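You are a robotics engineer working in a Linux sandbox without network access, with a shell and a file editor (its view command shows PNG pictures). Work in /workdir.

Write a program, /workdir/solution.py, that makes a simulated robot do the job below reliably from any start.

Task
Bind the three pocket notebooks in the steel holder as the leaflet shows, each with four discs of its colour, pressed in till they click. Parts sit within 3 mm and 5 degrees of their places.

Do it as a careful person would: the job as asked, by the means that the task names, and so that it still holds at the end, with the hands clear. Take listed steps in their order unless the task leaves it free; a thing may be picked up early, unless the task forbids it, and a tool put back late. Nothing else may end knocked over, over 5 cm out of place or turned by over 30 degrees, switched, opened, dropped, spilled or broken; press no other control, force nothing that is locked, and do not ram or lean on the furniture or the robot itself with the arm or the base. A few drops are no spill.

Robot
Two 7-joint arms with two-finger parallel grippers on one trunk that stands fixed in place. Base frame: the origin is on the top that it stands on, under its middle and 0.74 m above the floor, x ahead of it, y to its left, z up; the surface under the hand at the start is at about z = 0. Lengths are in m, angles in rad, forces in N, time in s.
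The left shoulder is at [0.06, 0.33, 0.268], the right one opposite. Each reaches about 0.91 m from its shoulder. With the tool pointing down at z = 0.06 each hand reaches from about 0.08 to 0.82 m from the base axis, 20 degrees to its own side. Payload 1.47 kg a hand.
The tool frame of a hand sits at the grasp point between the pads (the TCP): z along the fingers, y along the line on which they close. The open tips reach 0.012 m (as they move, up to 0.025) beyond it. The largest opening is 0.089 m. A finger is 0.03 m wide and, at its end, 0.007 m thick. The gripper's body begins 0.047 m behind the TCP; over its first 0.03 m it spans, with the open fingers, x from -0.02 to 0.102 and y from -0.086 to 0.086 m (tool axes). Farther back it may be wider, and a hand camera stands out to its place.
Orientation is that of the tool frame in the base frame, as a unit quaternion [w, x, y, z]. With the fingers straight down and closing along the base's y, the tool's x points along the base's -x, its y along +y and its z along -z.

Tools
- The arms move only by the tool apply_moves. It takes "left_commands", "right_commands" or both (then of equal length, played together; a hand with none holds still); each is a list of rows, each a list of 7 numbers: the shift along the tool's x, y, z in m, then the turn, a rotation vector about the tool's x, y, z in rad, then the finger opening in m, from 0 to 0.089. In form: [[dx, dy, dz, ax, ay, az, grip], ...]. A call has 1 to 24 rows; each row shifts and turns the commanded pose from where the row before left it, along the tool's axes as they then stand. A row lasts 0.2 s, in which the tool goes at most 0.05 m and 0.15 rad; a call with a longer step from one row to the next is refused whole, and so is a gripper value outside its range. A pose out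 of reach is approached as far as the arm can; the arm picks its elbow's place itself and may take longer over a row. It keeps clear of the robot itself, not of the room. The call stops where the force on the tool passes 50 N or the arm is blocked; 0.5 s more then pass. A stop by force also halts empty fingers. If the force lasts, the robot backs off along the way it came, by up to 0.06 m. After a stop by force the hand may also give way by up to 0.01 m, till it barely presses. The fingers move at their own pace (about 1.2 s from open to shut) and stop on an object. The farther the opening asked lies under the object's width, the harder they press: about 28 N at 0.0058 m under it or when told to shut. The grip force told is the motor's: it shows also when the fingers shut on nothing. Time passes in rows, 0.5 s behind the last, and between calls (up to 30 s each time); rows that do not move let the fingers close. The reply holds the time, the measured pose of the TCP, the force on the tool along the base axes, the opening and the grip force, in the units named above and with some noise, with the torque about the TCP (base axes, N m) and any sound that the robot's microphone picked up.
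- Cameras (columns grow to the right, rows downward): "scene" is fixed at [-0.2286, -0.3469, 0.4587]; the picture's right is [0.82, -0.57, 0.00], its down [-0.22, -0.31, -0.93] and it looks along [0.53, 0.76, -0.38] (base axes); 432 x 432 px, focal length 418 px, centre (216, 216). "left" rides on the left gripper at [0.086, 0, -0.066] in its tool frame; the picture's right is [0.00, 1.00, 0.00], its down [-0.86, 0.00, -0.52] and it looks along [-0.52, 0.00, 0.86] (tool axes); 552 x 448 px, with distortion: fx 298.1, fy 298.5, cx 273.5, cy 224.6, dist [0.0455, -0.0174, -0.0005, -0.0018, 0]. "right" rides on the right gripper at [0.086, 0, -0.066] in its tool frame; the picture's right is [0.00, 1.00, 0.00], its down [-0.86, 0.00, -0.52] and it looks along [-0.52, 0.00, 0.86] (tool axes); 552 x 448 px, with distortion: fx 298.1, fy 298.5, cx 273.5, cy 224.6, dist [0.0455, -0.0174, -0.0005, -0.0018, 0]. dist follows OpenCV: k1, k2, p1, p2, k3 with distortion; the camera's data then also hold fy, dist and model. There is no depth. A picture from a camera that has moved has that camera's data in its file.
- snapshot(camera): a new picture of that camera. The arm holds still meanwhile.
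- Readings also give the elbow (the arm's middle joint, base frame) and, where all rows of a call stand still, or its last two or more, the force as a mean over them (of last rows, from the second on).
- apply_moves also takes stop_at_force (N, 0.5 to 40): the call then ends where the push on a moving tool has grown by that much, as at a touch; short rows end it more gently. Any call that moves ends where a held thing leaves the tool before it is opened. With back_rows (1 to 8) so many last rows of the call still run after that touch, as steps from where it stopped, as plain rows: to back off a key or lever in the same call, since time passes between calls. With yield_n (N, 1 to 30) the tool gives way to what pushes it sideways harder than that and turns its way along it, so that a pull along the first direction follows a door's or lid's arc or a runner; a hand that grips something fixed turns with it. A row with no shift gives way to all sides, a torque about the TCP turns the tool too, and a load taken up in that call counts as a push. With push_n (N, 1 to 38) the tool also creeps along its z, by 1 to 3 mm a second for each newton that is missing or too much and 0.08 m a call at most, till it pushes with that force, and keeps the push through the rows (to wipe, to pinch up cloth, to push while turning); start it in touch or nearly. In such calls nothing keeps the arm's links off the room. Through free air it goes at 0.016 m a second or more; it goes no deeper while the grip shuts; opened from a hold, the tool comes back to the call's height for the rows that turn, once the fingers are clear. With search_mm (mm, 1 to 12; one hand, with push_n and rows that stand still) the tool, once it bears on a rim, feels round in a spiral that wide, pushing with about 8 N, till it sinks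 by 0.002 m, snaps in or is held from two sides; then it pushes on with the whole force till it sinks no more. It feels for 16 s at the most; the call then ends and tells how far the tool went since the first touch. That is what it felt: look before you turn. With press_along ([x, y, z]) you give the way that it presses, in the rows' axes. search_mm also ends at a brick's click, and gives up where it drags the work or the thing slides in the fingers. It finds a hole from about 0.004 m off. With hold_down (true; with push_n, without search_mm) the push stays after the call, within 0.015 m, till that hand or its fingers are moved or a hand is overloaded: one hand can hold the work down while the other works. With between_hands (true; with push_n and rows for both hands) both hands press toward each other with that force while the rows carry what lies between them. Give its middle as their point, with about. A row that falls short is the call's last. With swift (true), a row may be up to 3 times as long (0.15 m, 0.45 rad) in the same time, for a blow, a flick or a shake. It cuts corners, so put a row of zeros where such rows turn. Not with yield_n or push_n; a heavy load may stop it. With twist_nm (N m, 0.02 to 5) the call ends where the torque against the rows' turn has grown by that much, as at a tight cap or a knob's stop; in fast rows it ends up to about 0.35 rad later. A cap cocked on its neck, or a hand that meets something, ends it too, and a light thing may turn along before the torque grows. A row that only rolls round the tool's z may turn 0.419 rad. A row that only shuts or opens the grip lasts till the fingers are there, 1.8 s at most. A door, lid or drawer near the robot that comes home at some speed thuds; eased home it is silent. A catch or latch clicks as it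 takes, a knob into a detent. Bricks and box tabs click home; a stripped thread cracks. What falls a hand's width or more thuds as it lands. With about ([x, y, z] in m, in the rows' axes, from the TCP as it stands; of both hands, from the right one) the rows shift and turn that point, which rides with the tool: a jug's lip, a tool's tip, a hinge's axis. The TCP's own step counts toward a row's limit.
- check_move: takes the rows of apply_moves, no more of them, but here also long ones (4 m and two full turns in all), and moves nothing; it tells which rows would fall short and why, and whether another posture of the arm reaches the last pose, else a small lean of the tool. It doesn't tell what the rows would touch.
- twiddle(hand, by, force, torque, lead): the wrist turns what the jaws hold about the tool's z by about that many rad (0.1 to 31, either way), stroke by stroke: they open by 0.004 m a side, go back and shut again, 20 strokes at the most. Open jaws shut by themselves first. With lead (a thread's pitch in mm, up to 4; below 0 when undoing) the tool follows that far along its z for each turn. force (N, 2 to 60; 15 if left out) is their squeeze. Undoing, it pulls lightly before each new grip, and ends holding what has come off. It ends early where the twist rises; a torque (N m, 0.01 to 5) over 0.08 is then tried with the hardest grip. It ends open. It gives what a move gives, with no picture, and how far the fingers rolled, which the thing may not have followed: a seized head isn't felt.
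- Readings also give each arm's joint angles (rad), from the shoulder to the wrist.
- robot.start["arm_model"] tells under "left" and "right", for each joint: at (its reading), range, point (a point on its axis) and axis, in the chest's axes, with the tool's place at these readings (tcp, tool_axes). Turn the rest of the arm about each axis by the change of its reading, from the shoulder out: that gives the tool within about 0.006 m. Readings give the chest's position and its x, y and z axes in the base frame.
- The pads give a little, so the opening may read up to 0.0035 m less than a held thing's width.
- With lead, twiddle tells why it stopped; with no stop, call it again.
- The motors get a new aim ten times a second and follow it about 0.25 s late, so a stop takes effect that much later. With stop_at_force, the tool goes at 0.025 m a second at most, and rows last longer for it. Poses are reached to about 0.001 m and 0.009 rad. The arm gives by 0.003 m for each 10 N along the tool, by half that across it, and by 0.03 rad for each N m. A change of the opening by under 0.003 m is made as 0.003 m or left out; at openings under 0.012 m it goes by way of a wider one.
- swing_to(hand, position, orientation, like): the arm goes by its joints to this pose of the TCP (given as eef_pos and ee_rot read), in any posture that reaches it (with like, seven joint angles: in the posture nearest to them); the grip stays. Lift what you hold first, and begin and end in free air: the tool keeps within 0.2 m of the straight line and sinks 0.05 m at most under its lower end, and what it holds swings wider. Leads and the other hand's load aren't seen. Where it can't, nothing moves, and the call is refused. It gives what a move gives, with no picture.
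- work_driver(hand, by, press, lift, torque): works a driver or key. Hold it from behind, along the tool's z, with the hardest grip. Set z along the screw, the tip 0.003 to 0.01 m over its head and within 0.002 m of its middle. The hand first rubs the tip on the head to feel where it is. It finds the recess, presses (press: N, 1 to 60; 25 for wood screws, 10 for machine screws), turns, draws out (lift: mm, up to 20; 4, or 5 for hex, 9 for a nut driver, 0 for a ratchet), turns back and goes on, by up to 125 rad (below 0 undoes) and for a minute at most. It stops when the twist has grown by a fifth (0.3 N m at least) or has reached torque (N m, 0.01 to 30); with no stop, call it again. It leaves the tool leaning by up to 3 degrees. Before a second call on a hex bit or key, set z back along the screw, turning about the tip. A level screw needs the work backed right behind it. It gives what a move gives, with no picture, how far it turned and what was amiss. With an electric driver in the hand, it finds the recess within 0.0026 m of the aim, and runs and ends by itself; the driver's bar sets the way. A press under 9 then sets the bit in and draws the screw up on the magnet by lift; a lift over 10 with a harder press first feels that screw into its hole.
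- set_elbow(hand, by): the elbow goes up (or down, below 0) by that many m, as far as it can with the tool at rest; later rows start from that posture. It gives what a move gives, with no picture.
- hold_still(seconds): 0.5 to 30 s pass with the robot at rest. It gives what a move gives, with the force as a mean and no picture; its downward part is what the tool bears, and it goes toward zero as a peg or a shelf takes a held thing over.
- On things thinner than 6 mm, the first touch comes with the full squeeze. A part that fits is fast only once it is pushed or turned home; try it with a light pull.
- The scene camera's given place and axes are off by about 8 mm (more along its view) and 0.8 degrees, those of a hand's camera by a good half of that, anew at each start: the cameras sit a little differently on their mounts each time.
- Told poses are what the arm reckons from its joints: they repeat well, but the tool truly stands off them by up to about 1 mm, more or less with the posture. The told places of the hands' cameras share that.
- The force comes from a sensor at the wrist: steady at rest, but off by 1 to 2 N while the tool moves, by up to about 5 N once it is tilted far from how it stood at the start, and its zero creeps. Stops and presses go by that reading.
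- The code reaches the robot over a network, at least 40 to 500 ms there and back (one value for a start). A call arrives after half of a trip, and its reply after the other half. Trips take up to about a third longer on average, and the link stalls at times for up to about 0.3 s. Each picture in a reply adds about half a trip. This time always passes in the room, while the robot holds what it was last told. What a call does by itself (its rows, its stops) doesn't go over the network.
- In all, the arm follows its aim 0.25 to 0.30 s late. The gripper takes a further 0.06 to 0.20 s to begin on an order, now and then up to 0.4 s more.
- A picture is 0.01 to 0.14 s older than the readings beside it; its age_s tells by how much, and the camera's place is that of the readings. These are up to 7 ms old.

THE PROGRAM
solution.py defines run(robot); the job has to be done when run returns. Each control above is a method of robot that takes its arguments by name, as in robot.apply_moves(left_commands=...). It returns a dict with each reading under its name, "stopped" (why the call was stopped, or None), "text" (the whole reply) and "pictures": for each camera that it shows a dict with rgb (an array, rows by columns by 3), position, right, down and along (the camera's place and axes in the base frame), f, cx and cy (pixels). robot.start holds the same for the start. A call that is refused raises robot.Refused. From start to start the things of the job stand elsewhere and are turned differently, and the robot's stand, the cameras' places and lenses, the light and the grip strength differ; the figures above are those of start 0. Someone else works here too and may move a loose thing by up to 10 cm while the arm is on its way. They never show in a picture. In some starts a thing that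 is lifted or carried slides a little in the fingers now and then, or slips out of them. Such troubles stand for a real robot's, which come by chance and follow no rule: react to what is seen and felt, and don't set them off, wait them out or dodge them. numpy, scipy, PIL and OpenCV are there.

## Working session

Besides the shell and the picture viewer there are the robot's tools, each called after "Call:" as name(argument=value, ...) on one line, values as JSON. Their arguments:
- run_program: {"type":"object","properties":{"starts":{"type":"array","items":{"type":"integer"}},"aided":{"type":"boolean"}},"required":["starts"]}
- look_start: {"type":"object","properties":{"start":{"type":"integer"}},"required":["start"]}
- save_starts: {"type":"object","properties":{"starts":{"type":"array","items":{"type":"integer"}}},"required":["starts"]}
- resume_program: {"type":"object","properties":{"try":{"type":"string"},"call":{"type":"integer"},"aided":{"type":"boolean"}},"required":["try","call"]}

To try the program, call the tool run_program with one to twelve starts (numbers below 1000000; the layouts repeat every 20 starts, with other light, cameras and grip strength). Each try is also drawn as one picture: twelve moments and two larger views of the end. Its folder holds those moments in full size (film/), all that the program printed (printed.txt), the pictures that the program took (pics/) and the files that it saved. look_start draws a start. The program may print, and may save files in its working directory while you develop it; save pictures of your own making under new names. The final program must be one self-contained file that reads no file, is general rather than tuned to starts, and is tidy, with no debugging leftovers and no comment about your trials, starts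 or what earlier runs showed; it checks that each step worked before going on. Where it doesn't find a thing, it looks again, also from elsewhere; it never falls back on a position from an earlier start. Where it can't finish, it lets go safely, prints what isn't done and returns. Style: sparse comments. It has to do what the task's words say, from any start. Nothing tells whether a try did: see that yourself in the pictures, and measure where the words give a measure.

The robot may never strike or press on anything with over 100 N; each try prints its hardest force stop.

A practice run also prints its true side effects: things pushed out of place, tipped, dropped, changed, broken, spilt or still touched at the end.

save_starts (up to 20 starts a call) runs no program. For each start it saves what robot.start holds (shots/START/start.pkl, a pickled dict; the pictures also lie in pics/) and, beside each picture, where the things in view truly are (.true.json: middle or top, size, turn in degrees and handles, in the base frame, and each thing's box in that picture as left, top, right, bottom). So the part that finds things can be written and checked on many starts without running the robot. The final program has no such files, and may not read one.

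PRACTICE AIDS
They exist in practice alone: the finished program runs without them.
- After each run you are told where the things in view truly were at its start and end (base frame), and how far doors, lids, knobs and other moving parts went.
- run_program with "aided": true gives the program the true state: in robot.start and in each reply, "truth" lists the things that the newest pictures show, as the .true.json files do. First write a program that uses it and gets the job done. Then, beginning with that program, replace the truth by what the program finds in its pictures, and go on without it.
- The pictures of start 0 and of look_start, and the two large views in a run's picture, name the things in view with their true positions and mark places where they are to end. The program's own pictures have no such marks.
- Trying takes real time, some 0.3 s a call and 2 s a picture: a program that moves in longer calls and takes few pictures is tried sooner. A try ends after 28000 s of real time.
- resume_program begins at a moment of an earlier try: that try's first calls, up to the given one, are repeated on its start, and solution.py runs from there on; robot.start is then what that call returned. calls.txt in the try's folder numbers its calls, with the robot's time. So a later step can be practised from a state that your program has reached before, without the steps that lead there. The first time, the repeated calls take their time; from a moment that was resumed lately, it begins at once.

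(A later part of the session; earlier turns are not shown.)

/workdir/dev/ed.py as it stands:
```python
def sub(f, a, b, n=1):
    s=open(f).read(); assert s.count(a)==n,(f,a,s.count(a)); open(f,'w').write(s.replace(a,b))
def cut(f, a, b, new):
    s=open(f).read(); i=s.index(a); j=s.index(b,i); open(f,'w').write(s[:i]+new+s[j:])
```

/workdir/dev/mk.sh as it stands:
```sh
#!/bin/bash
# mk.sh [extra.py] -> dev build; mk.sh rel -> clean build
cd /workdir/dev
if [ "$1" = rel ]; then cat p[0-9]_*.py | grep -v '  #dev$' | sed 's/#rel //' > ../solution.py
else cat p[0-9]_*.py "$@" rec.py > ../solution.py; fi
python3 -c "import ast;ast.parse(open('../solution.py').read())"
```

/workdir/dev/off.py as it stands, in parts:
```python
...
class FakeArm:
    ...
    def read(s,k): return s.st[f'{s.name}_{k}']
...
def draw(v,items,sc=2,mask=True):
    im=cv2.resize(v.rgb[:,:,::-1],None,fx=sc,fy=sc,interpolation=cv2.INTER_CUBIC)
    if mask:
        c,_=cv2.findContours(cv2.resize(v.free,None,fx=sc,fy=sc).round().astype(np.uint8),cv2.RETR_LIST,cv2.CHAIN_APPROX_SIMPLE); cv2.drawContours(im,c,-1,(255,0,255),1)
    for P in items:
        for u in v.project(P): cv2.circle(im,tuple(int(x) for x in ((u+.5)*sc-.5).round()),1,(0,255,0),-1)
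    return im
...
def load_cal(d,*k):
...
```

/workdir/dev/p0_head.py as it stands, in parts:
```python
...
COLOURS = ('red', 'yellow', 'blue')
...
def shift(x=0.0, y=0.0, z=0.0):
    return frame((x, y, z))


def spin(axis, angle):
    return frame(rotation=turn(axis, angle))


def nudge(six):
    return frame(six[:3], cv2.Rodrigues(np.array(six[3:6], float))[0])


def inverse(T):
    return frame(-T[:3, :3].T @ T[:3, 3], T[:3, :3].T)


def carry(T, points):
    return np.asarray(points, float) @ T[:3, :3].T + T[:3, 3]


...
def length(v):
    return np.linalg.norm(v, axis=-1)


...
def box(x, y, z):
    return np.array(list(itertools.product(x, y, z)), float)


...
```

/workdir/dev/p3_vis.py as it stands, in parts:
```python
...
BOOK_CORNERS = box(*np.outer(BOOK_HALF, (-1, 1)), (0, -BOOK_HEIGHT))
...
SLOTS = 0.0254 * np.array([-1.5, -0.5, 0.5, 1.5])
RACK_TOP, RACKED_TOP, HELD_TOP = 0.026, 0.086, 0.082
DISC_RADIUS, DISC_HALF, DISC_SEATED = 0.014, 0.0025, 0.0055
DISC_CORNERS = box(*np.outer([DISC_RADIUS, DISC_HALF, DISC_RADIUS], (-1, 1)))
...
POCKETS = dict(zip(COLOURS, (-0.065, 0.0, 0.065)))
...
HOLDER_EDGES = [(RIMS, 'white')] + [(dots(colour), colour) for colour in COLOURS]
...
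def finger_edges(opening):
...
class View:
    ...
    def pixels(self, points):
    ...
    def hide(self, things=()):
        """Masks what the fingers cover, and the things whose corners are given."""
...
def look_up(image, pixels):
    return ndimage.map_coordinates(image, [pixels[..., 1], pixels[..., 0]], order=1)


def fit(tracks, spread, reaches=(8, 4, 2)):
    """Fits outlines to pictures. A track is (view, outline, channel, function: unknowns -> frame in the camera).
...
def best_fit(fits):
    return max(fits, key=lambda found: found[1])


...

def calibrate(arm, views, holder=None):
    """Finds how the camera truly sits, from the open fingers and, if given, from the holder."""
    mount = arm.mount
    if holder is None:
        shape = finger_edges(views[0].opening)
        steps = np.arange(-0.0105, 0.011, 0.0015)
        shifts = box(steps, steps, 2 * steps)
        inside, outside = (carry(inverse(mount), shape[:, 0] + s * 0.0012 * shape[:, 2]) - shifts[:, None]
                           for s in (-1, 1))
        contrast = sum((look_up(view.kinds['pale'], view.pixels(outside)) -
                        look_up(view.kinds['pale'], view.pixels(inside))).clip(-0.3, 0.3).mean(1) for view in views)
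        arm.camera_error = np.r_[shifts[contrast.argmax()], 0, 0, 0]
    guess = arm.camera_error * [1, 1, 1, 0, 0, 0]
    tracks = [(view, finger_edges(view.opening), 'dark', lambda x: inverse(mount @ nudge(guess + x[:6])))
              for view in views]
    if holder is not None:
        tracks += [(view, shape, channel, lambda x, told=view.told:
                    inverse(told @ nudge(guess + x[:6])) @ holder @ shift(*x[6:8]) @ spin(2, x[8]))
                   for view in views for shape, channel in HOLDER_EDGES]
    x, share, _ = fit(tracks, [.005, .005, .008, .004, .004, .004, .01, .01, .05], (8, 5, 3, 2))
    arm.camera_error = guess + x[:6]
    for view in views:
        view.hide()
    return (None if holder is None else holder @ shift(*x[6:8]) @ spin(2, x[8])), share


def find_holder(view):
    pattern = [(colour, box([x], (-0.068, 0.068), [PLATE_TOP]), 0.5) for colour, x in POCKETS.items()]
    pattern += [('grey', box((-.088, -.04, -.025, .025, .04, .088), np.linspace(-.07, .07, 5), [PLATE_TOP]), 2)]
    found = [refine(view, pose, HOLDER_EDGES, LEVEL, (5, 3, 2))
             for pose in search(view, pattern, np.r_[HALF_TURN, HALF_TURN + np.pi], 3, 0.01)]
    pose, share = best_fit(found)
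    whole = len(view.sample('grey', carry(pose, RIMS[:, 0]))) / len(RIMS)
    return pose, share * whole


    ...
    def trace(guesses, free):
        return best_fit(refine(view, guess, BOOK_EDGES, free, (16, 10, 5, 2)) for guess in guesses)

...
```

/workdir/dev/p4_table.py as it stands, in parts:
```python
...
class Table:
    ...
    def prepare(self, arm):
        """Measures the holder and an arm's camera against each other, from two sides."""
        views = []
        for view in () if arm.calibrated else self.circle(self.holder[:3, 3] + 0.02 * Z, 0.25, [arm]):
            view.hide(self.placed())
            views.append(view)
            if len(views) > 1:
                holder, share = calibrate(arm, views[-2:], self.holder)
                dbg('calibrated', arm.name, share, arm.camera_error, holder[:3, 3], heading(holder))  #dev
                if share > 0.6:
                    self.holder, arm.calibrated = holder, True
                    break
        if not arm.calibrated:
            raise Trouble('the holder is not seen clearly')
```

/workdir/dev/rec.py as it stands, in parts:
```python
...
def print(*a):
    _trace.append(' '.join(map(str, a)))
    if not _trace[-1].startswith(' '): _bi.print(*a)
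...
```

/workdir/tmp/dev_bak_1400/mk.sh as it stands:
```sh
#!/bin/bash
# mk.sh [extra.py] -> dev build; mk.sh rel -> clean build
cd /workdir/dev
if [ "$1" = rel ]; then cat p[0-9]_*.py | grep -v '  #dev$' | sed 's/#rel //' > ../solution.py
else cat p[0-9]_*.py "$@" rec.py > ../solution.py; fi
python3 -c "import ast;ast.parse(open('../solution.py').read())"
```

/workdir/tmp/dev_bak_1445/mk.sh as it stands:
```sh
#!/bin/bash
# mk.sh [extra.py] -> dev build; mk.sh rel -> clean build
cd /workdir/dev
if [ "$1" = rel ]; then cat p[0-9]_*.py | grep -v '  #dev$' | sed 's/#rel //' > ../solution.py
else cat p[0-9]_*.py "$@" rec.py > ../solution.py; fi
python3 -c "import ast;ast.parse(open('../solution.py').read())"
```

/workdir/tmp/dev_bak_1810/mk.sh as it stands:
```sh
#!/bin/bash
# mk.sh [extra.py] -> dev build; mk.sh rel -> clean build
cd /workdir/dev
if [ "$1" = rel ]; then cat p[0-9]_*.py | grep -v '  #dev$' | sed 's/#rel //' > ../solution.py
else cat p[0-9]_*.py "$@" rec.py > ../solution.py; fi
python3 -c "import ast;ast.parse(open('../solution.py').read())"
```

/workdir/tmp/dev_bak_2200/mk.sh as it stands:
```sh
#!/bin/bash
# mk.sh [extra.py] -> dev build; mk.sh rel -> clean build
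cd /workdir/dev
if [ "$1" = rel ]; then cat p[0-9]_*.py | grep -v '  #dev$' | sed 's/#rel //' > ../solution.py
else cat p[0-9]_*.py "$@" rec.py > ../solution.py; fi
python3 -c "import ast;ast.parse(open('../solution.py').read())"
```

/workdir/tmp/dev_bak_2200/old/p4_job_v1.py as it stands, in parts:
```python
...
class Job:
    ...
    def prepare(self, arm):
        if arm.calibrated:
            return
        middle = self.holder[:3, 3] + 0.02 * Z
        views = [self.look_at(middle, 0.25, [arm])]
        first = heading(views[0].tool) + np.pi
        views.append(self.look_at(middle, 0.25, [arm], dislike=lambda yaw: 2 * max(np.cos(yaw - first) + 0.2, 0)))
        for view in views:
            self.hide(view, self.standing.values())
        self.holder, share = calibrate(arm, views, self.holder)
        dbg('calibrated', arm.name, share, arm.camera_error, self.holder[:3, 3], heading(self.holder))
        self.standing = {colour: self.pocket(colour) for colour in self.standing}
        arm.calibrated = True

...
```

View /workdir/tmp/m.png

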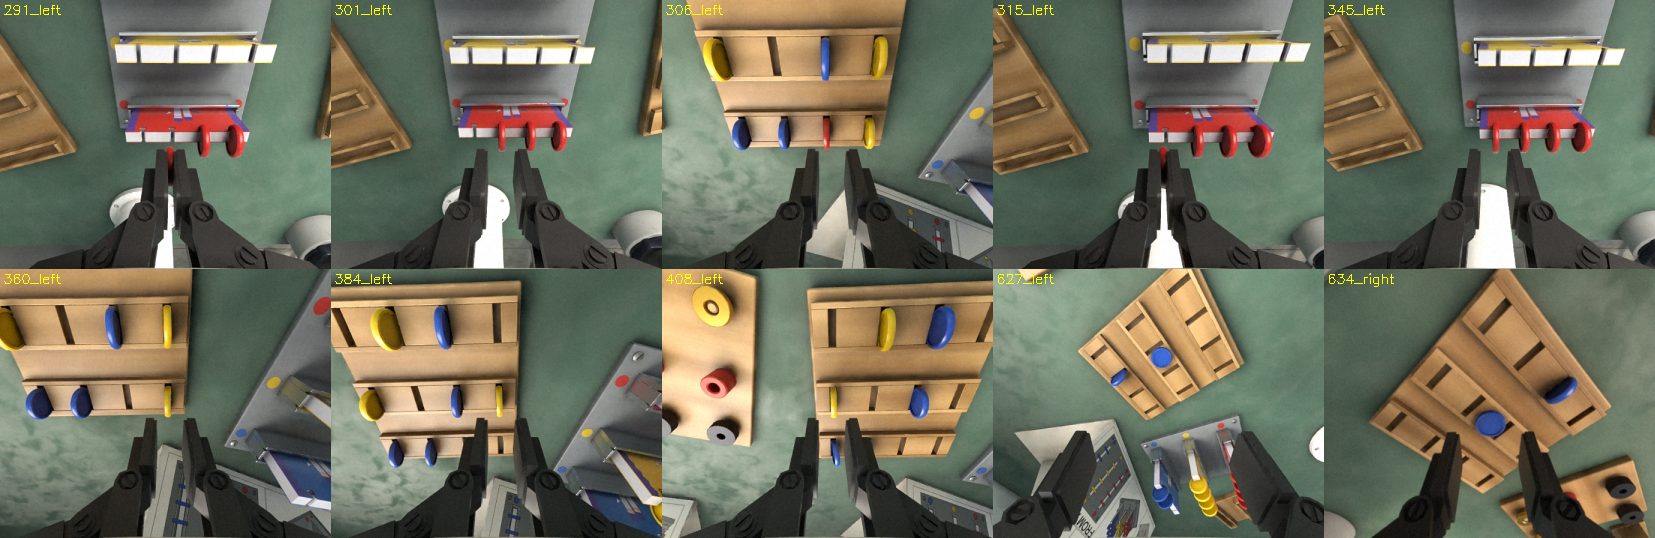

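```bash
cd /workdir/dev; ./mk.sh
```

```text
(no output)
```

Call:
run_program(starts=[136], aided=true)

```text
start 136: the program ran to its end; ended at 728 s after 520 calls; force stops 0; side effects: none; picture: runs/059_start136/film.png
truly, at the start (base frame, m): pocket notebook middle [0.261, 0.5, 0.049], turned -72.0 degrees; pocket notebook middle [0.323, 0.52, 0.049], turned -72.0 degrees; pocket notebook middle [0.199, 0.48, 0.049], turned -72.0 degrees; binding disc middle [0.253, 0.085, 0.026], turned -76.0 degrees; binding disc middle [0.28, -0.026, 0.026], turned -76.0 degrees; binding disc middle [0.331, 0.026, 0.026], turned -76.0 degrees; binding disc middle [0.382, 0.077, 0.026], turned -76.0 degrees; binding disc middle [0.271, 0.011, 0.026], turned -76.0 degrees; binding disc middle [0.313, 0.1, 0.026], turned -76.0 degrees; binding disc middle [0.34, -0.011, 0.026], turned -76.0 degrees; binding disc middle [0.373, 0.114, 0.026], turned -76.0 degrees; binding disc middle [0.262, 0.048, 0.026], turned -76.0 degrees; binding disc middle [0.322, 0.063, 0.026], turned -76.0 degrees; binding disc middle [0.391, 0.04, 0.026], turned -76.0 degrees; binding disc middle [0.4, 0.003, 0.026], turned -76.0 degrees; leaflet middle [0.584, 0.311, 0.133], turned -103.0 degrees
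truly, at the end (base frame, m): pocket notebook middle [0.272, 0.276, 0.045], turned -90.0 degrees; pocket notebook middle [0.337, 0.274, 0.045], turned -90.0 degrees; pocket notebook middle [0.401, 0.276, 0.045], turned -90.0 degrees; binding disc middle [0.272, 0.289, 0.088], turned -90.0 degrees; binding disc middle [0.272, 0.263, 0.088], turned -90.0 degrees; binding disc middle [0.272, 0.238, 0.088], turned -90.0 degrees; binding disc middle [0.272, 0.314, 0.088], turned 90.0 degrees; binding disc middle [0.337, 0.313, 0.088], turned -90.0 degrees; binding disc middle [0.337, 0.262, 0.088], turned -90.0 degrees; binding disc middle [0.337, 0.287, 0.088], turned 90.0 degrees; binding disc middle [0.337, 0.236, 0.088], turned -91.0 degrees; binding disc middle [0.401, 0.314, 0.088], turned -90.0 degrees; binding disc middle [0.401, 0.263, 0.088], turned -90.0 degrees; binding disc middle [0.401, 0.237, 0.088], turned -90.0 degrees; binding disc middle [0.401, 0.288, 0.088], turned -90.0 degrees; short punch pin middle [0.402, -0.357, 0.03], turned -90.0 degrees
no click 0.007 [ 0.0006 -0.0001] [('bind', [0.272, 0.242, 0.095], -90.0, 5)]
no click 0.0069 [ 0.0008 -0.0005] [('bind', [0.272, 0.243, 0.094], -91.0, 5)]
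no click -0.0011 [0.0009 0.0001] [('bind', [0.27, 0.265, 0.086], -90.0, 7)]
setback: the left hand lost its part
stray yellow [0.2641 0.0335 0.0238] tilt 2 share 0.93 [('bind', [0.265, 0.034, 0.022], -144.0, 90)]
ways 0 28 28 [('right', np.float64(0.15))] #372
all three notebooks are bound
```

```bash
cd /workdir/runs/059_start136; grep -E '^    (fingers|calibrated|seat|book |in hand|after|holder)' trace.txt | cut -c1-170 | head -64
```

```text
    fingers 0.5 [-0.0018  0.0045 -0.0086 -0.0007 -0.0048 -0.0063]
    fingers 0.9285714285714286 [-0.0008 -0.0016  0.0044 -0.0027  0.0001  0.0043]
    calibrated left 0.6643952299829642 [-0.0013  0.0004 -0.0047 -0.0229  0.0003  0.0024] [0.3346 0.2788 0.    ] -0.005912332805631799
    in hand [0.0024 0.0012 0.002 ] [0. 0. 0.] 0.8085106382978723 [0.2692 0.2793 0.0999] [('pock', [0.27, 0.275, 0.1], -90.0, 0)]
    holder [ 0.0008 -0.0014  0.    ] -0.007611177170021598 0.28804347826086957
    in hand [ 0.0019  0.     -0.0027] [0. 0. 0.] 0.7755102040816326 [0.3342 0.2796 0.1005] [('pock', [0.334, 0.276, 0.097], -90.0, 1)]
    holder [-0.0002 -0.001   0.    ] -0.0077362174712791625 0.3464566929133858
    in hand [0.002  0.0021 0.0019] [0. 0. 0.] 0.7083333333333334 [0.3992 0.2787 0.1005] [('pock', [0.4, 0.275, 0.101], -91.0, 0)]
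    holder [-0.0001 -0.0005  0.    ] -0.007125141380627939 0.30666666666666664
    seat [ 0.0033 -0.0016  0.    ] 0.9479548 [0.3333 0.0246 0.026 ] [('bind', [0.331, 0.026, 0.026], -76.0, 6)]
    in hand [0.2697 0.2411 0.1157] [('bind', [0.268, 0.241, 0.116], -90.0, 6)]
    book [0.0038 0.0018 0.    ] 0.5285714285714286
    after [0.0004 0.0013 0.    ] 0.05077495 [('bind', [0.272, 0.238, 0.088], -90.0, 5)]
    seat [ 0.0027 -0.0057  0.    ] 0.8865387 [ 0.2825 -0.0311  0.026 ] [('bind', [0.281, -0.029, 0.026], -76.0, 9)]
    in hand [0.2692 0.2665 0.1156] [('bind', [0.268, 0.266, 0.116], -90.0, 6)]
    book [-0.0026  0.001   0.    ] 0.0
    after [ 0.0028 -0.0039  0.    ] 0.6156686 [('bind', [0.272, 0.263, 0.088], -90.0, 8)]
    seat [ 0.0014 -0.0077  0.    ] 0.96253616 [0.2546 0.0773 0.026 ] [('bind', [0.253, 0.079, 0.026], -76.0, 6)]
    in hand [0.2694 0.2917 0.1155] [('bind', [0.268, 0.291, 0.115], -90.0, 7)]
    book [ 0.0039 -0.0001  0.    ] 0.4857142857142857
    after [-0.0009 -0.004   0.    ] 0.41366488 [('bind', [0.272, 0.289, 0.088], -90.0, 8)]
    seat [-0.001  -0.0014  0.    ] 0.9294608 [0.3803 0.0754 0.026 ] [('bind', [0.383, 0.072, 0.026], -75.0, 6)]
    in hand [0.2695 0.3171 0.1155] [('bind', [0.269, 0.317, 0.116], 90.0, 2)]
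    book [0.0039 0.0001 0.    ] 0.38571428571428573
    after [-0.0009 -0.0039  0.    ] 0.32436934 [('bind', [0.272, 0.314, 0.088], 90.0, 2)]
    seat [-0.0026  0.0027  0.    ] 0.9086785 [0.3687 0.116  0.026 ] [('bind', [0.371, 0.113, 0.026], -74.0, 7)]
    in hand [0.3344 0.2411 0.1153] [('bind', [0.336, 0.241, 0.115], -91.0, 5)]
    book [-0.     -0.0007  0.    ] 0.9142857142857143
    after [0.0027 0.001  0.    ] 0.8062427 [('bind', [0.337, 0.238, 0.088], -91.0, 5)]
    seat [-0.0023  0.005   0.    ] 0.85058576 [0.3083 0.1036 0.026 ] [('bind', [0.31, 0.099, 0.026], -73.0, 10)]
    in hand [0.3344 0.2658 0.1158] [('bind', [0.335, 0.265, 0.116], -90.0, 5)]
    book [-0.0002  0.0004  0.    ] 0.8428571428571429
    after [0.0028 0.0003 0.    ] 0.6506762 [('bind', [0.337, 0.263, 0.088], -90.0, 6)]
    seat [-0.0025  0.0087  0.    ] 0.5862581 [ 0.3342 -0.0037  0.026 ] [('bind', [0.337, -0.005, 0.026], -74.0, 11)]
    in hand [0.3343 0.2913 0.1156] [('bind', [0.332, 0.291, 0.116], 89.0, 5)]
    book [ 0.0035 -0.0012  0.    ] 0.44285714285714284
    after [-0.0022 -0.0037  0.    ] 0.741492 [('bind', [0.336, 0.289, 0.088], 90.0, 5)]
    seat [0.0035 0.0067 0.    ] 0.75594074 [0.2713 0.018  0.026 ] [('bind', [0.269, 0.019, 0.026], -75.0, 9)]
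    calibrated right 0.9039301310043668 [-0.001  -0.0025  0.0044 -0.0073  0.0008  0.0044] [0.3364 0.2752 0.    ] 0.0043868773898547665
    seat [-0.0009  0.     -0.0008] 0.9643283 [0.265  0.0327 0.0238] [('bind', [0.265, 0.034, 0.022], -144.0, 90)]
    in hand [0.336  0.3132 0.1152] [('bind', [0.336, 0.313, 0.115], -90.0, 51)]
    book [ 0.0011 -0.001   0.    ] 0.6285714285714286
    after [-0.0019 -0.0018  0.    ] 0.75610304 [('bind', [0.337, 0.313, 0.088], -90.0, 50)]
    seat [ 0.0036 -0.003   0.    ] 0.9080156 [0.3895 0.0503 0.026 ] [('bind', [0.389, 0.05, 0.026], -74.0, 9)]
    in hand [0.4009 0.2373 0.1155] [('bind', [0.401, 0.237, 0.116], -90.0, 9)]
    book [ 0.0005 -0.0006  0.    ] 0.9285714285714286
    after [ 0.0013 -0.0003  0.    ] 0.6386436 [('bind', [0.402, 0.236, 0.088], -90.0, 8)]
    seat [ 0.0038 -0.0001  0.    ] 0.74693185 [0.3191 0.0735 0.026 ] [('bind', [0.319, 0.072, 0.026], -75.0, 12)]
    in hand [0.4016 0.2626 0.1155] [('bind', [0.401, 0.262, 0.116], -90.0, 6)]
    book [ 0.0002 -0.0013  0.    ] 0.8428571428571429
    after [0.0022 0.0003 0.    ] 0.6007243 [('bind', [0.402, 0.262, 0.088], -90.0, 6)]
    seat [0.0037 0.0025 0.    ] 0.6795195 [0.3981 0.019  0.026 ] [('bind', [0.398, 0.018, 0.026], -75.0, 13)]
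    in hand [0.4008 0.2883 0.116 ] [('bind', [0.401, 0.288, 0.116], -90.0, 1)]
    book [ 0.0002 -0.0015  0.    ] 0.7428571428571429
    after [0.002  0.0004 0.    ] 0.58225614 [('bind', [0.401, 0.287, 0.088], -90.0, 1)]
    seat [0.0047 0.0014 0.    ] 0.7005023 [0.2598 0.0588 0.026 ] [('bind', [0.258, 0.059, 0.026], -74.0, 12)]
    in hand [0.4009 0.3138 0.1153] [('bind', [0.4, 0.314, 0.115], -90.0, 2)]
    book [0.001  0.0002 0.    ] 0.390625
    after [-0.0008 -0.0022  0.    ] 0.54169196 [('bind', [0.401, 0.314, 0.088], -90.0, 3)]
```

```bash
cd /workdir/dev; grep -h '^    calibrated' ../runs/04[3-7]_*/trace.txt ../runs/05[1-6]_*/trace.txt | awk '{printf "%.2f\n",$3}' | sort -n | awk '{a[NR]=$1} END{print NR; for(i=1;i<=14;i++) printf "%s ",a[i]; print "median",a[int(NR/2)]}'; grep -h '^    fingers' ../runs/04[3-7]_*/trace.txt ../runs/05[1-6]_*/trace.txt | awk '{printf "%.2f\n",$2}' | sort -n | awk '{a[NR]=$1} END{print NR; for(i=1;i<=14;i++) printf "%s ",a[i]; print "median",a[int(NR/2)]}'
cat > /tmp/c.py <<'E'
__file__='/workdir/dev/off.py'
exec(open(__file__).read())
vs,arms,log,holder=load_cal('/workdir/runs/059_start136',lambda n,o,p:n<22)
L=[v for v in vs if v.arm.name=='left']; print([(v.n,v.opening) for v in L])
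ims=[draw(v,[carry(v.tool,finger_edges(v.opening)[:,0])]+([carry(holder,s[:,0]) for s,c in HOLDER_EDGES]),sc=1,mask=False) for v in [L[0]]+L[-3:-1]]
cv2.imwrite('/workdir/tmp/m.png',np.hstack(ims))
E
python3 /tmp/c.py; grep -n -B6 'calibrated left' ../runs/059_start136/trace.txt | cut -c1-80
```

```text
107
0.73 0.81 0.82 0.83 0.84 0.88 0.89 0.89 0.89 0.89 0.89 0.89 0.89 0.90 median 0.92
138
0.43 0.76 0.78 0.78 0.79 0.80 0.81 0.81 0.83 0.83 0.83 0.83 0.84 0.84 median 0.91
[(1, 0.0888), (5, 0.0888), (12, 0.0888), (14, 0.0888), (16, 0.0888), (18, 0.0888)]
24-    votes [0. 0. 1. 0. 1. 0. 1. 0. 0.]
25-    BOOK red left 0.3029289064163031 0.8553592049168284 7.347880794884119e-19
26-  #15 swing l t22 0  [0.3004, 0.3122, 0.1866] F [-0.1, 0.1, -0.5] op 0.0888 0
27-  #16 snapshot left
28-  #17 swing l t26 0  [0.3764, 0.2971, 0.1867] F [0.0, -0.2, 0.0] op 0.0888 0.
29-  #18 snapshot left
30:    calibrated left 0.6643952299829642 [-0.0013  0.0004 -0.0047 -0.0229  0.00
```

View /workdir/tmp/m.png

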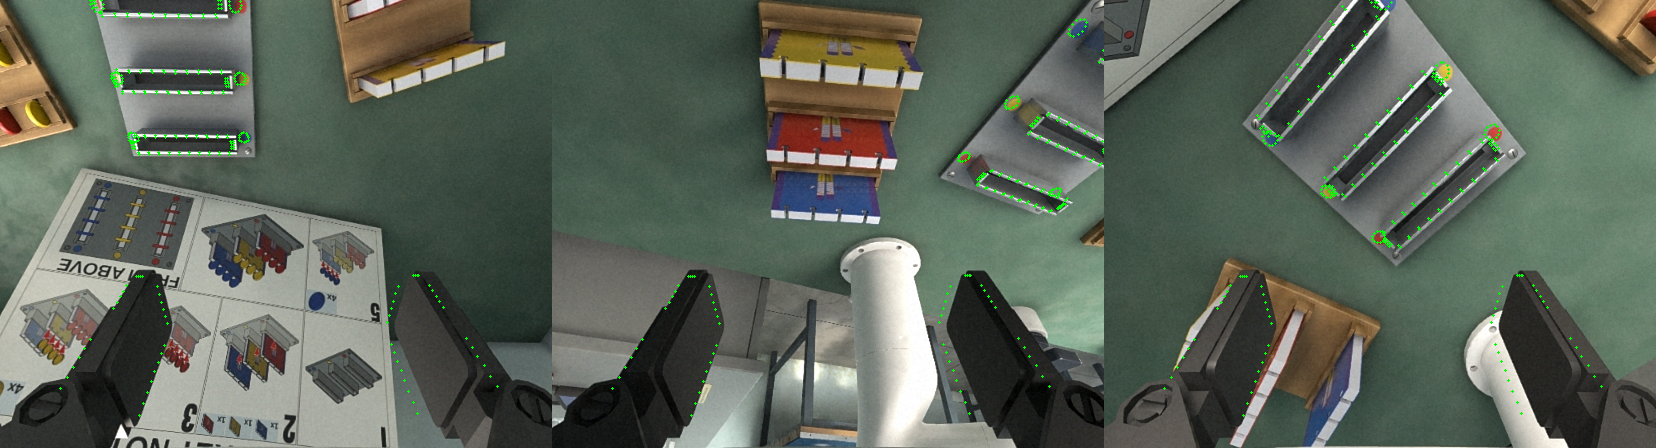

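```bash
cd /workdir/dev; cat > /tmp/c.py <<'E'
import os
os.environ['OMP_NUM_THREADS']=os.environ['OPENBLAS_NUM_THREADS']='1'
__file__='/workdir/dev/off.py'
exec(open(__file__).read())
from multiprocessing import Pool
cv2.setNumThreads(1)
def coarse(arm,views,mode,k=1):
    shape = finger_edges(views[0].opening); steps = np.arange(-0.0105, 0.011, 0.0015); shifts = box(steps, steps, 2 * steps)
    inside, outside = (carry(inverse(arm.mount), shape[:, 0] + s * 0.0012 * shape[:, 2]) - shifts[:, None] for s in (-1, 1))
    c=0
    for v in views:
        im=v.kinds['pale']+(0.3*v.kinds['green'] if mode else 0)
        c=c+(look_up(im, v.pixels(outside))-look_up(im, v.pixels(inside))).clip(-.3,.3).mean(1)
    return shifts[c.argmax()]
def fine(arm,views,g):
    guess=np.r_[g,0,0,0]; m=arm.mount
    x,s,_=fit([(v, finger_edges(v.opening), 'dark', lambda x: inverse(m @ nudge(guess + x))) for v in views],[.005,.005,.008,.004,.004,.004],(8,5,3,2))
    return guess+x,s
def one(d):
    L=open(d+'/trace.txt').read().split('\n'); cal={}; snaps=[]; h0=None
    for l in L:
        m=re.match(r'  #(\d+) snapshot',l)
        if m: snaps.append(int(m[1]))
        if l.startswith('    calibrated'): cal.setdefault(l.split()[1],(snaps[-2:],float(l.split()[2])))
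    want={1,2}|{n for c in cal.values() for n in c[0]}
    vs,arms,log,holder=load_cal(d,lambda n,o,p:n in want); out=[]
    for h,(ns,old) in cal.items():
        a=arms[h]; ref=a.camera_error.copy(); first=[v for v in vs if v.arm is a and v.n<3]; two=[v for v in vs if v.n in ns]
        if not first: continue
        r=[fine(a,V,coarse(a,V,mode)) for V in (first,two) for mode in (0,1)]
        a.camera_error=r[3][0]; [v.hide() for v in two]; H,s=calibrate(a,two,holder)
        out.append((d[-12:],h,old,s,length((a.camera_error-ref)[:3])*1e3,[q[1] for q in r],[length((q[0]-a.camera_error)[:3])*1e3 for q in r],H[:2,3]))
    return out
ds=[os.path.dirname(f) for p in ('04[3-7]','051','053','056','059','038','027') for f in glob.glob(f'/workdir/runs/{p}_*/trace.txt')]
R=sum(Pool(os.cpu_count()).map(one,ds),[])
print(len(R),'min shares',np.min([r[5] for r in R],0),'max err',np.max([r[6] for r in R],0))
for r in R:
    if min(r[2],r[3])<.85 or max(r[6])>3.5 or r[4]>1: print(r[0],r[1],'%.2f %.2f d%.1f'%r[2:5],np.round(r[5],2),np.round(r[6],1),r[7])
E
time python3 /tmp/c.py
```

```text
135 min shares [0.5172 0.7414 0.4286 0.5536] max err [ 6.0086  4.527  11.2936  4.2829]
/045_start63 left 0.92 0.83 d0.5 [0.88 0.88 0.94 0.94] [0.6 0.6 0.3 0.3] [0.2867 0.0749]
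/047_start77 right 0.91 0.80 d4.6 [0.94 0.94 0.55 0.55] [4.5 4.5 4.3 4.3] [ 0.2867 -0.0237]
/046_start75 left 0.95 0.74 d0.7 [0.97 0.97 0.99 0.99] [0.3 0.3 0.2 0.2] [0.2861 0.0749]
/047_start85 right 0.93 0.93 d1.2 [0.84 0.84 0.98 0.98] [0.7 0.7 0.2 0.2] [0.2868 0.0748]
/047_start85 left 0.94 0.76 d0.4 [0.97 0.97 0.98 0.98] [0.2 0.2 0.3 0.3] [0.287  0.0752]
/046_start65 left 0.89 0.73 d0.4 [0.86 0.86 0.81 0.81] [0.9 0.9 0.4 0.4] [0.2869 0.0752]
/047_start83 left 0.92 0.82 d0.4 [0.86 0.86 0.95 0.95] [0.6 0.6 0.6 0.6] [0.2871 0.0747]
/047_start78 right 0.89 0.79 d0.8 [0.76 0.76 0.84 0.84] [0.5 0.5 0.3 0.3] [0.2873 0.0753]
/046_start68 right 0.94 0.64 d0.5 [1.   1.   0.99 0.99] [0.4 0.4 0.1 0.1] [0.3374 0.2745]
/043_start63 right 0.92 0.92 d1.2 [0.91 0.91 0.96 0.96] [0.3 0.3 0.3 0.3] [0.2868 0.0745]
/043_start63 left 0.92 0.83 d0.3 [0.88 0.88 0.95 0.95] [0.5 0.5 0.3 0.3] [0.2868 0.0748]
/043_start55 left 0.94 0.74 d0.4 [0.93 0.93 0.97 0.97] [0.7 0.7 0.7 0.7] [0.2871 0.0749]
/046_start66 left 0.91 0.62 d0.7 [0.9  0.9  0.92 0.92] [0.5 0.5 0.4 0.4] [0.2876 0.0758]
/047_start80 left 0.94 0.94 d0.3 [0.72 0.9  0.94 0.94] [4.4 0.5 0.3 0.3] [0.2379 0.3253]
/047_start80 right 0.93 0.65 d1.0 [0.84 0.84 0.95 0.95] [0.6 0.6 0.5 0.5] [0.2358 0.3254]
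/047_start86 left 0.93 0.65 d1.0 [1.   1.   0.95 0.95] [0.4 0.4 0.5 0.5] [0.2868 0.0736]
/043_start58 right 0.92 0.82 d0.7 [0.91 0.91 0.92 0.92] [0.6 0.6 0.5 0.5] [0.2865 0.0742]
/046_start69 right 0.96 0.69 d0.3 [0.88 0.88 0.98 0.98] [0.7 0.7 0.5 0.5] [0.288  0.3758]
s/051_start0 right 0.91 0.76 d0.5 [0.83 0.83 0.95 0.95] [0.4 0.4 0.3 0.3] [0.2361 0.3247]
s/051_start3 left 0.84 0.75 d0.4 [0.84 0.84 0.78 0.78] [0.5 0.5 0.3 0.3] [0.2868 0.0748]
s/051_start4 left 0.81 0.74 d0.2 [0.9  0.9  0.97 0.97] [1.  1.  0.8 0.8] [ 0.2863 -0.0238]
s/051_start6 left 0.94 0.84 d0.2 [0.93 0.93 0.96 0.96] [0.7 0.7 0.5 0.5] [0.2874 0.0744]
s/053_start5 left 0.93 0.74 d0.2 [1.   1.   0.97 0.97] [0.3 0.3 0.3 0.3] [0.2876 0.0746]
/053_start15 right 0.92 0.92 d1.2 [0.96 0.96 0.97 0.97] [0.5 0.5 0.4 0.4] [0.2884 0.0733]
/053_start16 right 0.82 0.75 d0.4 [0.91 0.91 0.98 0.98] [0.8 0.8 0.6 0.6] [0.3371 0.2745]
/053_start10 right 0.93 0.76 d0.2 [0.91 0.91 0.97 0.97] [0.2 0.2 0.1 0.1] [0.3371 0.2744]
/053_start17 left 0.89 0.78 d0.2 [0.88 0.88 0.97 0.97] [0.2 0.2 0.3 0.3] [ 0.2867 -0.0241]
/053_start11 right 0.93 0.84 d0.3 [0.83 0.83 0.91 0.91] [0.6 0.6 0.3 0.3] [0.337  0.3251]
/053_start19 right 0.90 0.77 d0.1 [0.86 0.86 0.96 0.96] [1.2 1.2 0.7 0.7] [0.2875 0.3252]
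/056_start17 right 0.92 0.92 d1.1 [0.91 0.91 0.91 0.91] [1.5 1.5 1.4 1.4] [ 0.2859 -0.0242]
s/056_start3 left 0.83 0.73 d0.3 [0.84 0.84 0.44 0.73] [0.6 0.6 6.1 0.4] [0.2869 0.0747]
059_start136 left 0.66 0.90 d4.9 [0.52 0.86 0.92 0.92] [6.  0.9 0.9 0.9] [0.3363 0.2762]
059_start136 right 0.90 0.62 d0.4 [0.93 0.93 0.96 0.96] [0.4 0.4 0.2 0.2] [0.3363 0.2752]
/038_start46 right 0.90 0.90 d1.1 [0.98 0.98 0.95 0.95] [0.6 0.6 0.4 0.4] [0.2881 0.0754]
/038_start46 left 0.94 0.63 d0.3 [1.   1.   0.98 0.98] [0.4 0.4 0.3 0.3] [0.287  0.0749]
/038_start45 left 0.95 0.75 d0.2 [0.98 0.98 0.98 0.98] [0.3 0.3 0.3 0.3] [0.2865 0.0753]
/038_start48 right 0.92 0.64 d0.1 [0.93 0.93 0.96 0.96] [0.4 0.4 0.2 0.2] [0.3366 0.2753]
/038_start51 right 0.93 0.66 d0.4 [0.97 0.97 0.96 0.96] [0.9 0.9 0.4 0.4] [0.3381 0.3238]
/038_start49 right 0.95 0.68 d0.2 [0.97 0.97 0.97 0.97] [0.2 0.2 0.1 0.1] [0.287  0.3748]
/038_start43 left 0.91 0.83 d0.8 [0.93 0.93 0.95 0.95] [0.3 0.3 0.2 0.2] [0.2874 0.0743]
/027_start42 right 0.94 0.66 d0.7 [0.97 0.97 0.97 0.97] [0.2 0.1 0.1 0.1] [0.3372 0.3255]
/027_start30 left 0.91 0.91 d0.2 [0.89 0.89 0.43 0.88] [ 0.7  0.7 11.3  0.5] [0.3366 0.2746]
/027_start26 left 0.93 0.64 d0.3 [0.95 0.95 0.97 0.97] [0.3 0.3 0.5 0.5] [0.2874 0.0751]
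/027_start40 right 0.92 0.65 d0.4 [1.   1.   0.98 0.98] [0.4 0.4 0.4 0.4] [0.2376 0.3259]
/027_start32 right 0.95 0.63 d0.4 [0.88 0.88 0.98 0.98] [1.  1.  0.6 0.6] [0.2871 0.2754]
/027_start41 right 0.94 0.67 d0.4 [0.86 0.86 0.97 0.97] [1.  1.  0.3 0.3] [0.3365 0.3754]
/027_start23 left 0.93 0.83 d0.2 [0.88 0.88 0.95 0.95] [0.8 0.8 0.4 0.4] [0.2869 0.075 ]
real	1m12.815s
user	1m57.180s
sys	0m10.808s
```

```bash
cd /workdir/dev; cat > /tmp/e.py <<'E'
exec(open('/workdir/dev/ed.py').read())
s=open('p3_vis.py').read()
a=s.index("def calibrate(arm, views"); b=s.index("def find_holder(view)")
s=s[:a]+'''def camera_offsets(arm, views):
    """Guesses at how far the camera is off its told place, from the fingers being darker and less green."""
    shape, steps = finger_edges(views[0].opening), np.arange(-0.0105, 0.011, 0.0015)
    shifts = box(steps, steps, 2 * steps)
    sides = [carry(inverse(arm.mount), shape[:, 0] + s * 0.0012 * shape[:, 2]) - shifts[:, None] for s in (-1, 1)]
    inside, outside = views[0].pixels(np.array(sides))
    for green in (0.3, 0):
        images = [view.kinds['pale'] + green * view.kinds['green'] for view in views]
        contrast = sum((look_up(image, outside) - look_up(image, inside)).clip(-0.3, 0.3).mean(1) for image in images)
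        yield shifts[contrast.argmax()]


def calibrate(arm, views, holder=None):
    """Finds how the camera truly sits, from the open fingers and, if given, from the holder."""
    def solve(offset, shapes=()):
        mount, guess = arm.mount, np.r_[offset, 0, 0, 0]
        tracks = [(view, finger_edges(view.opening), 'dark', lambda x: inverse(mount @ nudge(guess + x[:6])))
                  for view in views]
        tracks += [(view, shape, channel, lambda x, told=view.told:
                    inverse(told @ nudge(guess + x[:6])) @ holder @ shift(*x[6:8]) @ spin(2, x[8]))
                   for view in views for shape, channel in shapes]
        x, share, _ = fit(tracks, [.005, .005, .008, .004, .004, .004, .01, .01, .05], (8, 5, 3, 2))
        return guess + x[:6], share, shift(*x[6:8]) @ spin(2, x[8])

    arm.camera_error, share, _ = best_fit(map(solve, [*camera_offsets(arm, views), arm.camera_error[:3]]))
    if holder is not None:
        arm.camera_error, share, correction = solve(arm.camera_error[:3], HOLDER_EDGES)
        holder = holder @ correction
    for view in views:
        view.hide()
    return holder, share


'''+s[b:]
open('p3_vis.py','w').write(s)
sub('p4_table.py','calibrate(arm, views[-2:], self.holder)','calibrate(arm, views, self.holder)')
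sub('p4_table.py','''                if share > 0.6:
                    self.holder, arm.calibrated''','''                if share > 1 - 0.1 * len(views):
                    self.holder, arm.calibrated''')
E
python3 /tmp/e.py
cat > /tmp/c.py <<'E'
import os
os.environ['OMP_NUM_THREADS']=os.environ['OPENBLAS_NUM_THREADS']='1'
__file__='/workdir/dev/off.py'
exec(open(__file__).read())
from multiprocessing import Pool
cv2.setNumThreads(1)
def one(d):
    L=open(d+'/trace.txt').read().split('\n'); cal={}; snaps=[]; H=None; nb=nd=0
    for l in L:
        m=re.match(r'  #(\d+) snapshot',l)
        if m: snaps.append(int(m[1]))
        nb+=l.startswith('    standing'); nd+=l.startswith('    after')
        if l.startswith('    find_holder'): H=shift(*map(float,re.findall(r'\[(.*?)\]',l)[0].split()))
        if l.startswith('    calibrated'): cal.setdefault(l.split()[1],(snaps[-2:],float(l.split()[2]),nb,nd))
    want={1,2}|{n for c in cal.values() for n in c[0]}
    vs,arms,log,holder=load_cal(d,lambda n,o,p:n in want); out=[]
    for h,(ns,old,nb,nd) in cal.items():
        a=arms[h]; ref=a.camera_error.copy(); first=[v for v in vs if v.arm is a and v.n<3]; two=[v for v in vs if v.n in ns]
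        if not first: continue
        a.camera_error=np.zeros(6); t=time.process_time(); s0=calibrate(a,first)[1]; e0=a.camera_error.copy()
        P=lambda c:H@shift(POCKETS[c],0,HELD_TOP)
        for v in two: v.hide([carry(P(c),BOOK_CORNERS) for c in COLOURS[:nb]]+[carry(P(COLOURS[i//4])@shift(0,SLOTS[i%4],DISC_SEATED),DISC_CORNERS) for i in range(min(nd,12))])
        H,s=calibrate(a,two,H); err=(H[:2,3]-[.037,.025]+.025)%.05-.025
        out.append((d[-12:],h,old,s,length((a.camera_error-ref)[:3])*1e3,s0,length((e0-a.camera_error)[:3])*1e3,length(err)*1e3,time.process_time()-t))
    return out
ds=[os.path.dirname(f) for p in ('04[3-7]','051','053','056','059','038','027') for f in glob.glob(f'/workdir/runs/{p}_*/trace.txt')]
R=sum(Pool(os.cpu_count()).map(one,ds),[]); A=np.array([r[2:] for r in R])
print(len(R),'old new d s0 e0 herr t\n',A.min(0),'\n',np.median(A,0),'\n',A.max(0))
for r in R:
    if min(r[2],r[3])<.85 or r[6]>2 or r[4]>1.3 or r[7]>1.8: print(r[0],r[1],np.round(r[2:],2))
E
python3 /tmp/c.py
```

```text
135 old new d s0 e0 herr t
 [0.6644 0.8077 0.0298 0.7414 0.0872 0.022  0.4431] 
 [0.9257 0.9245 0.3718 0.9231 0.4831 0.5992 0.5084] 
 [0.9609 0.9651 4.8631 1.     1.5134 2.7334 0.5939]
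/043_start49 left [0.93 0.93 0.27 0.97 1.04 2.55 0.5 ]
s/051_start3 left [0.84 0.84 0.43 0.84 0.45 0.29 0.54]
s/051_start4 left [0.81 0.81 0.25 0.9  0.99 1.46 0.52]
/053_start15 right [0.92 0.92 1.19 0.96 0.49 2.17 0.56]
/053_start16 right [0.82 0.83 0.4  0.91 0.82 0.54 0.5 ]
/053_start12 left [0.94 0.94 0.38 0.9  0.36 2.14 0.49]
s/056_start3 left [0.83 0.83 0.32 0.84 0.54 0.29 0.56]
059_start136 left [0.66 0.9  4.86 0.86 0.89 1.38 0.54]
/038_start49 left [0.93 0.93 0.34 0.97 1.21 2.73 0.54]
```

```bash
cd /workdir/dev; ./mk.sh rel; cp ../solution.py ../tmp/solution_rel_3.py; awk 'length>120' ../solution.py; ./mk.sh
```

```text
(no output)
```

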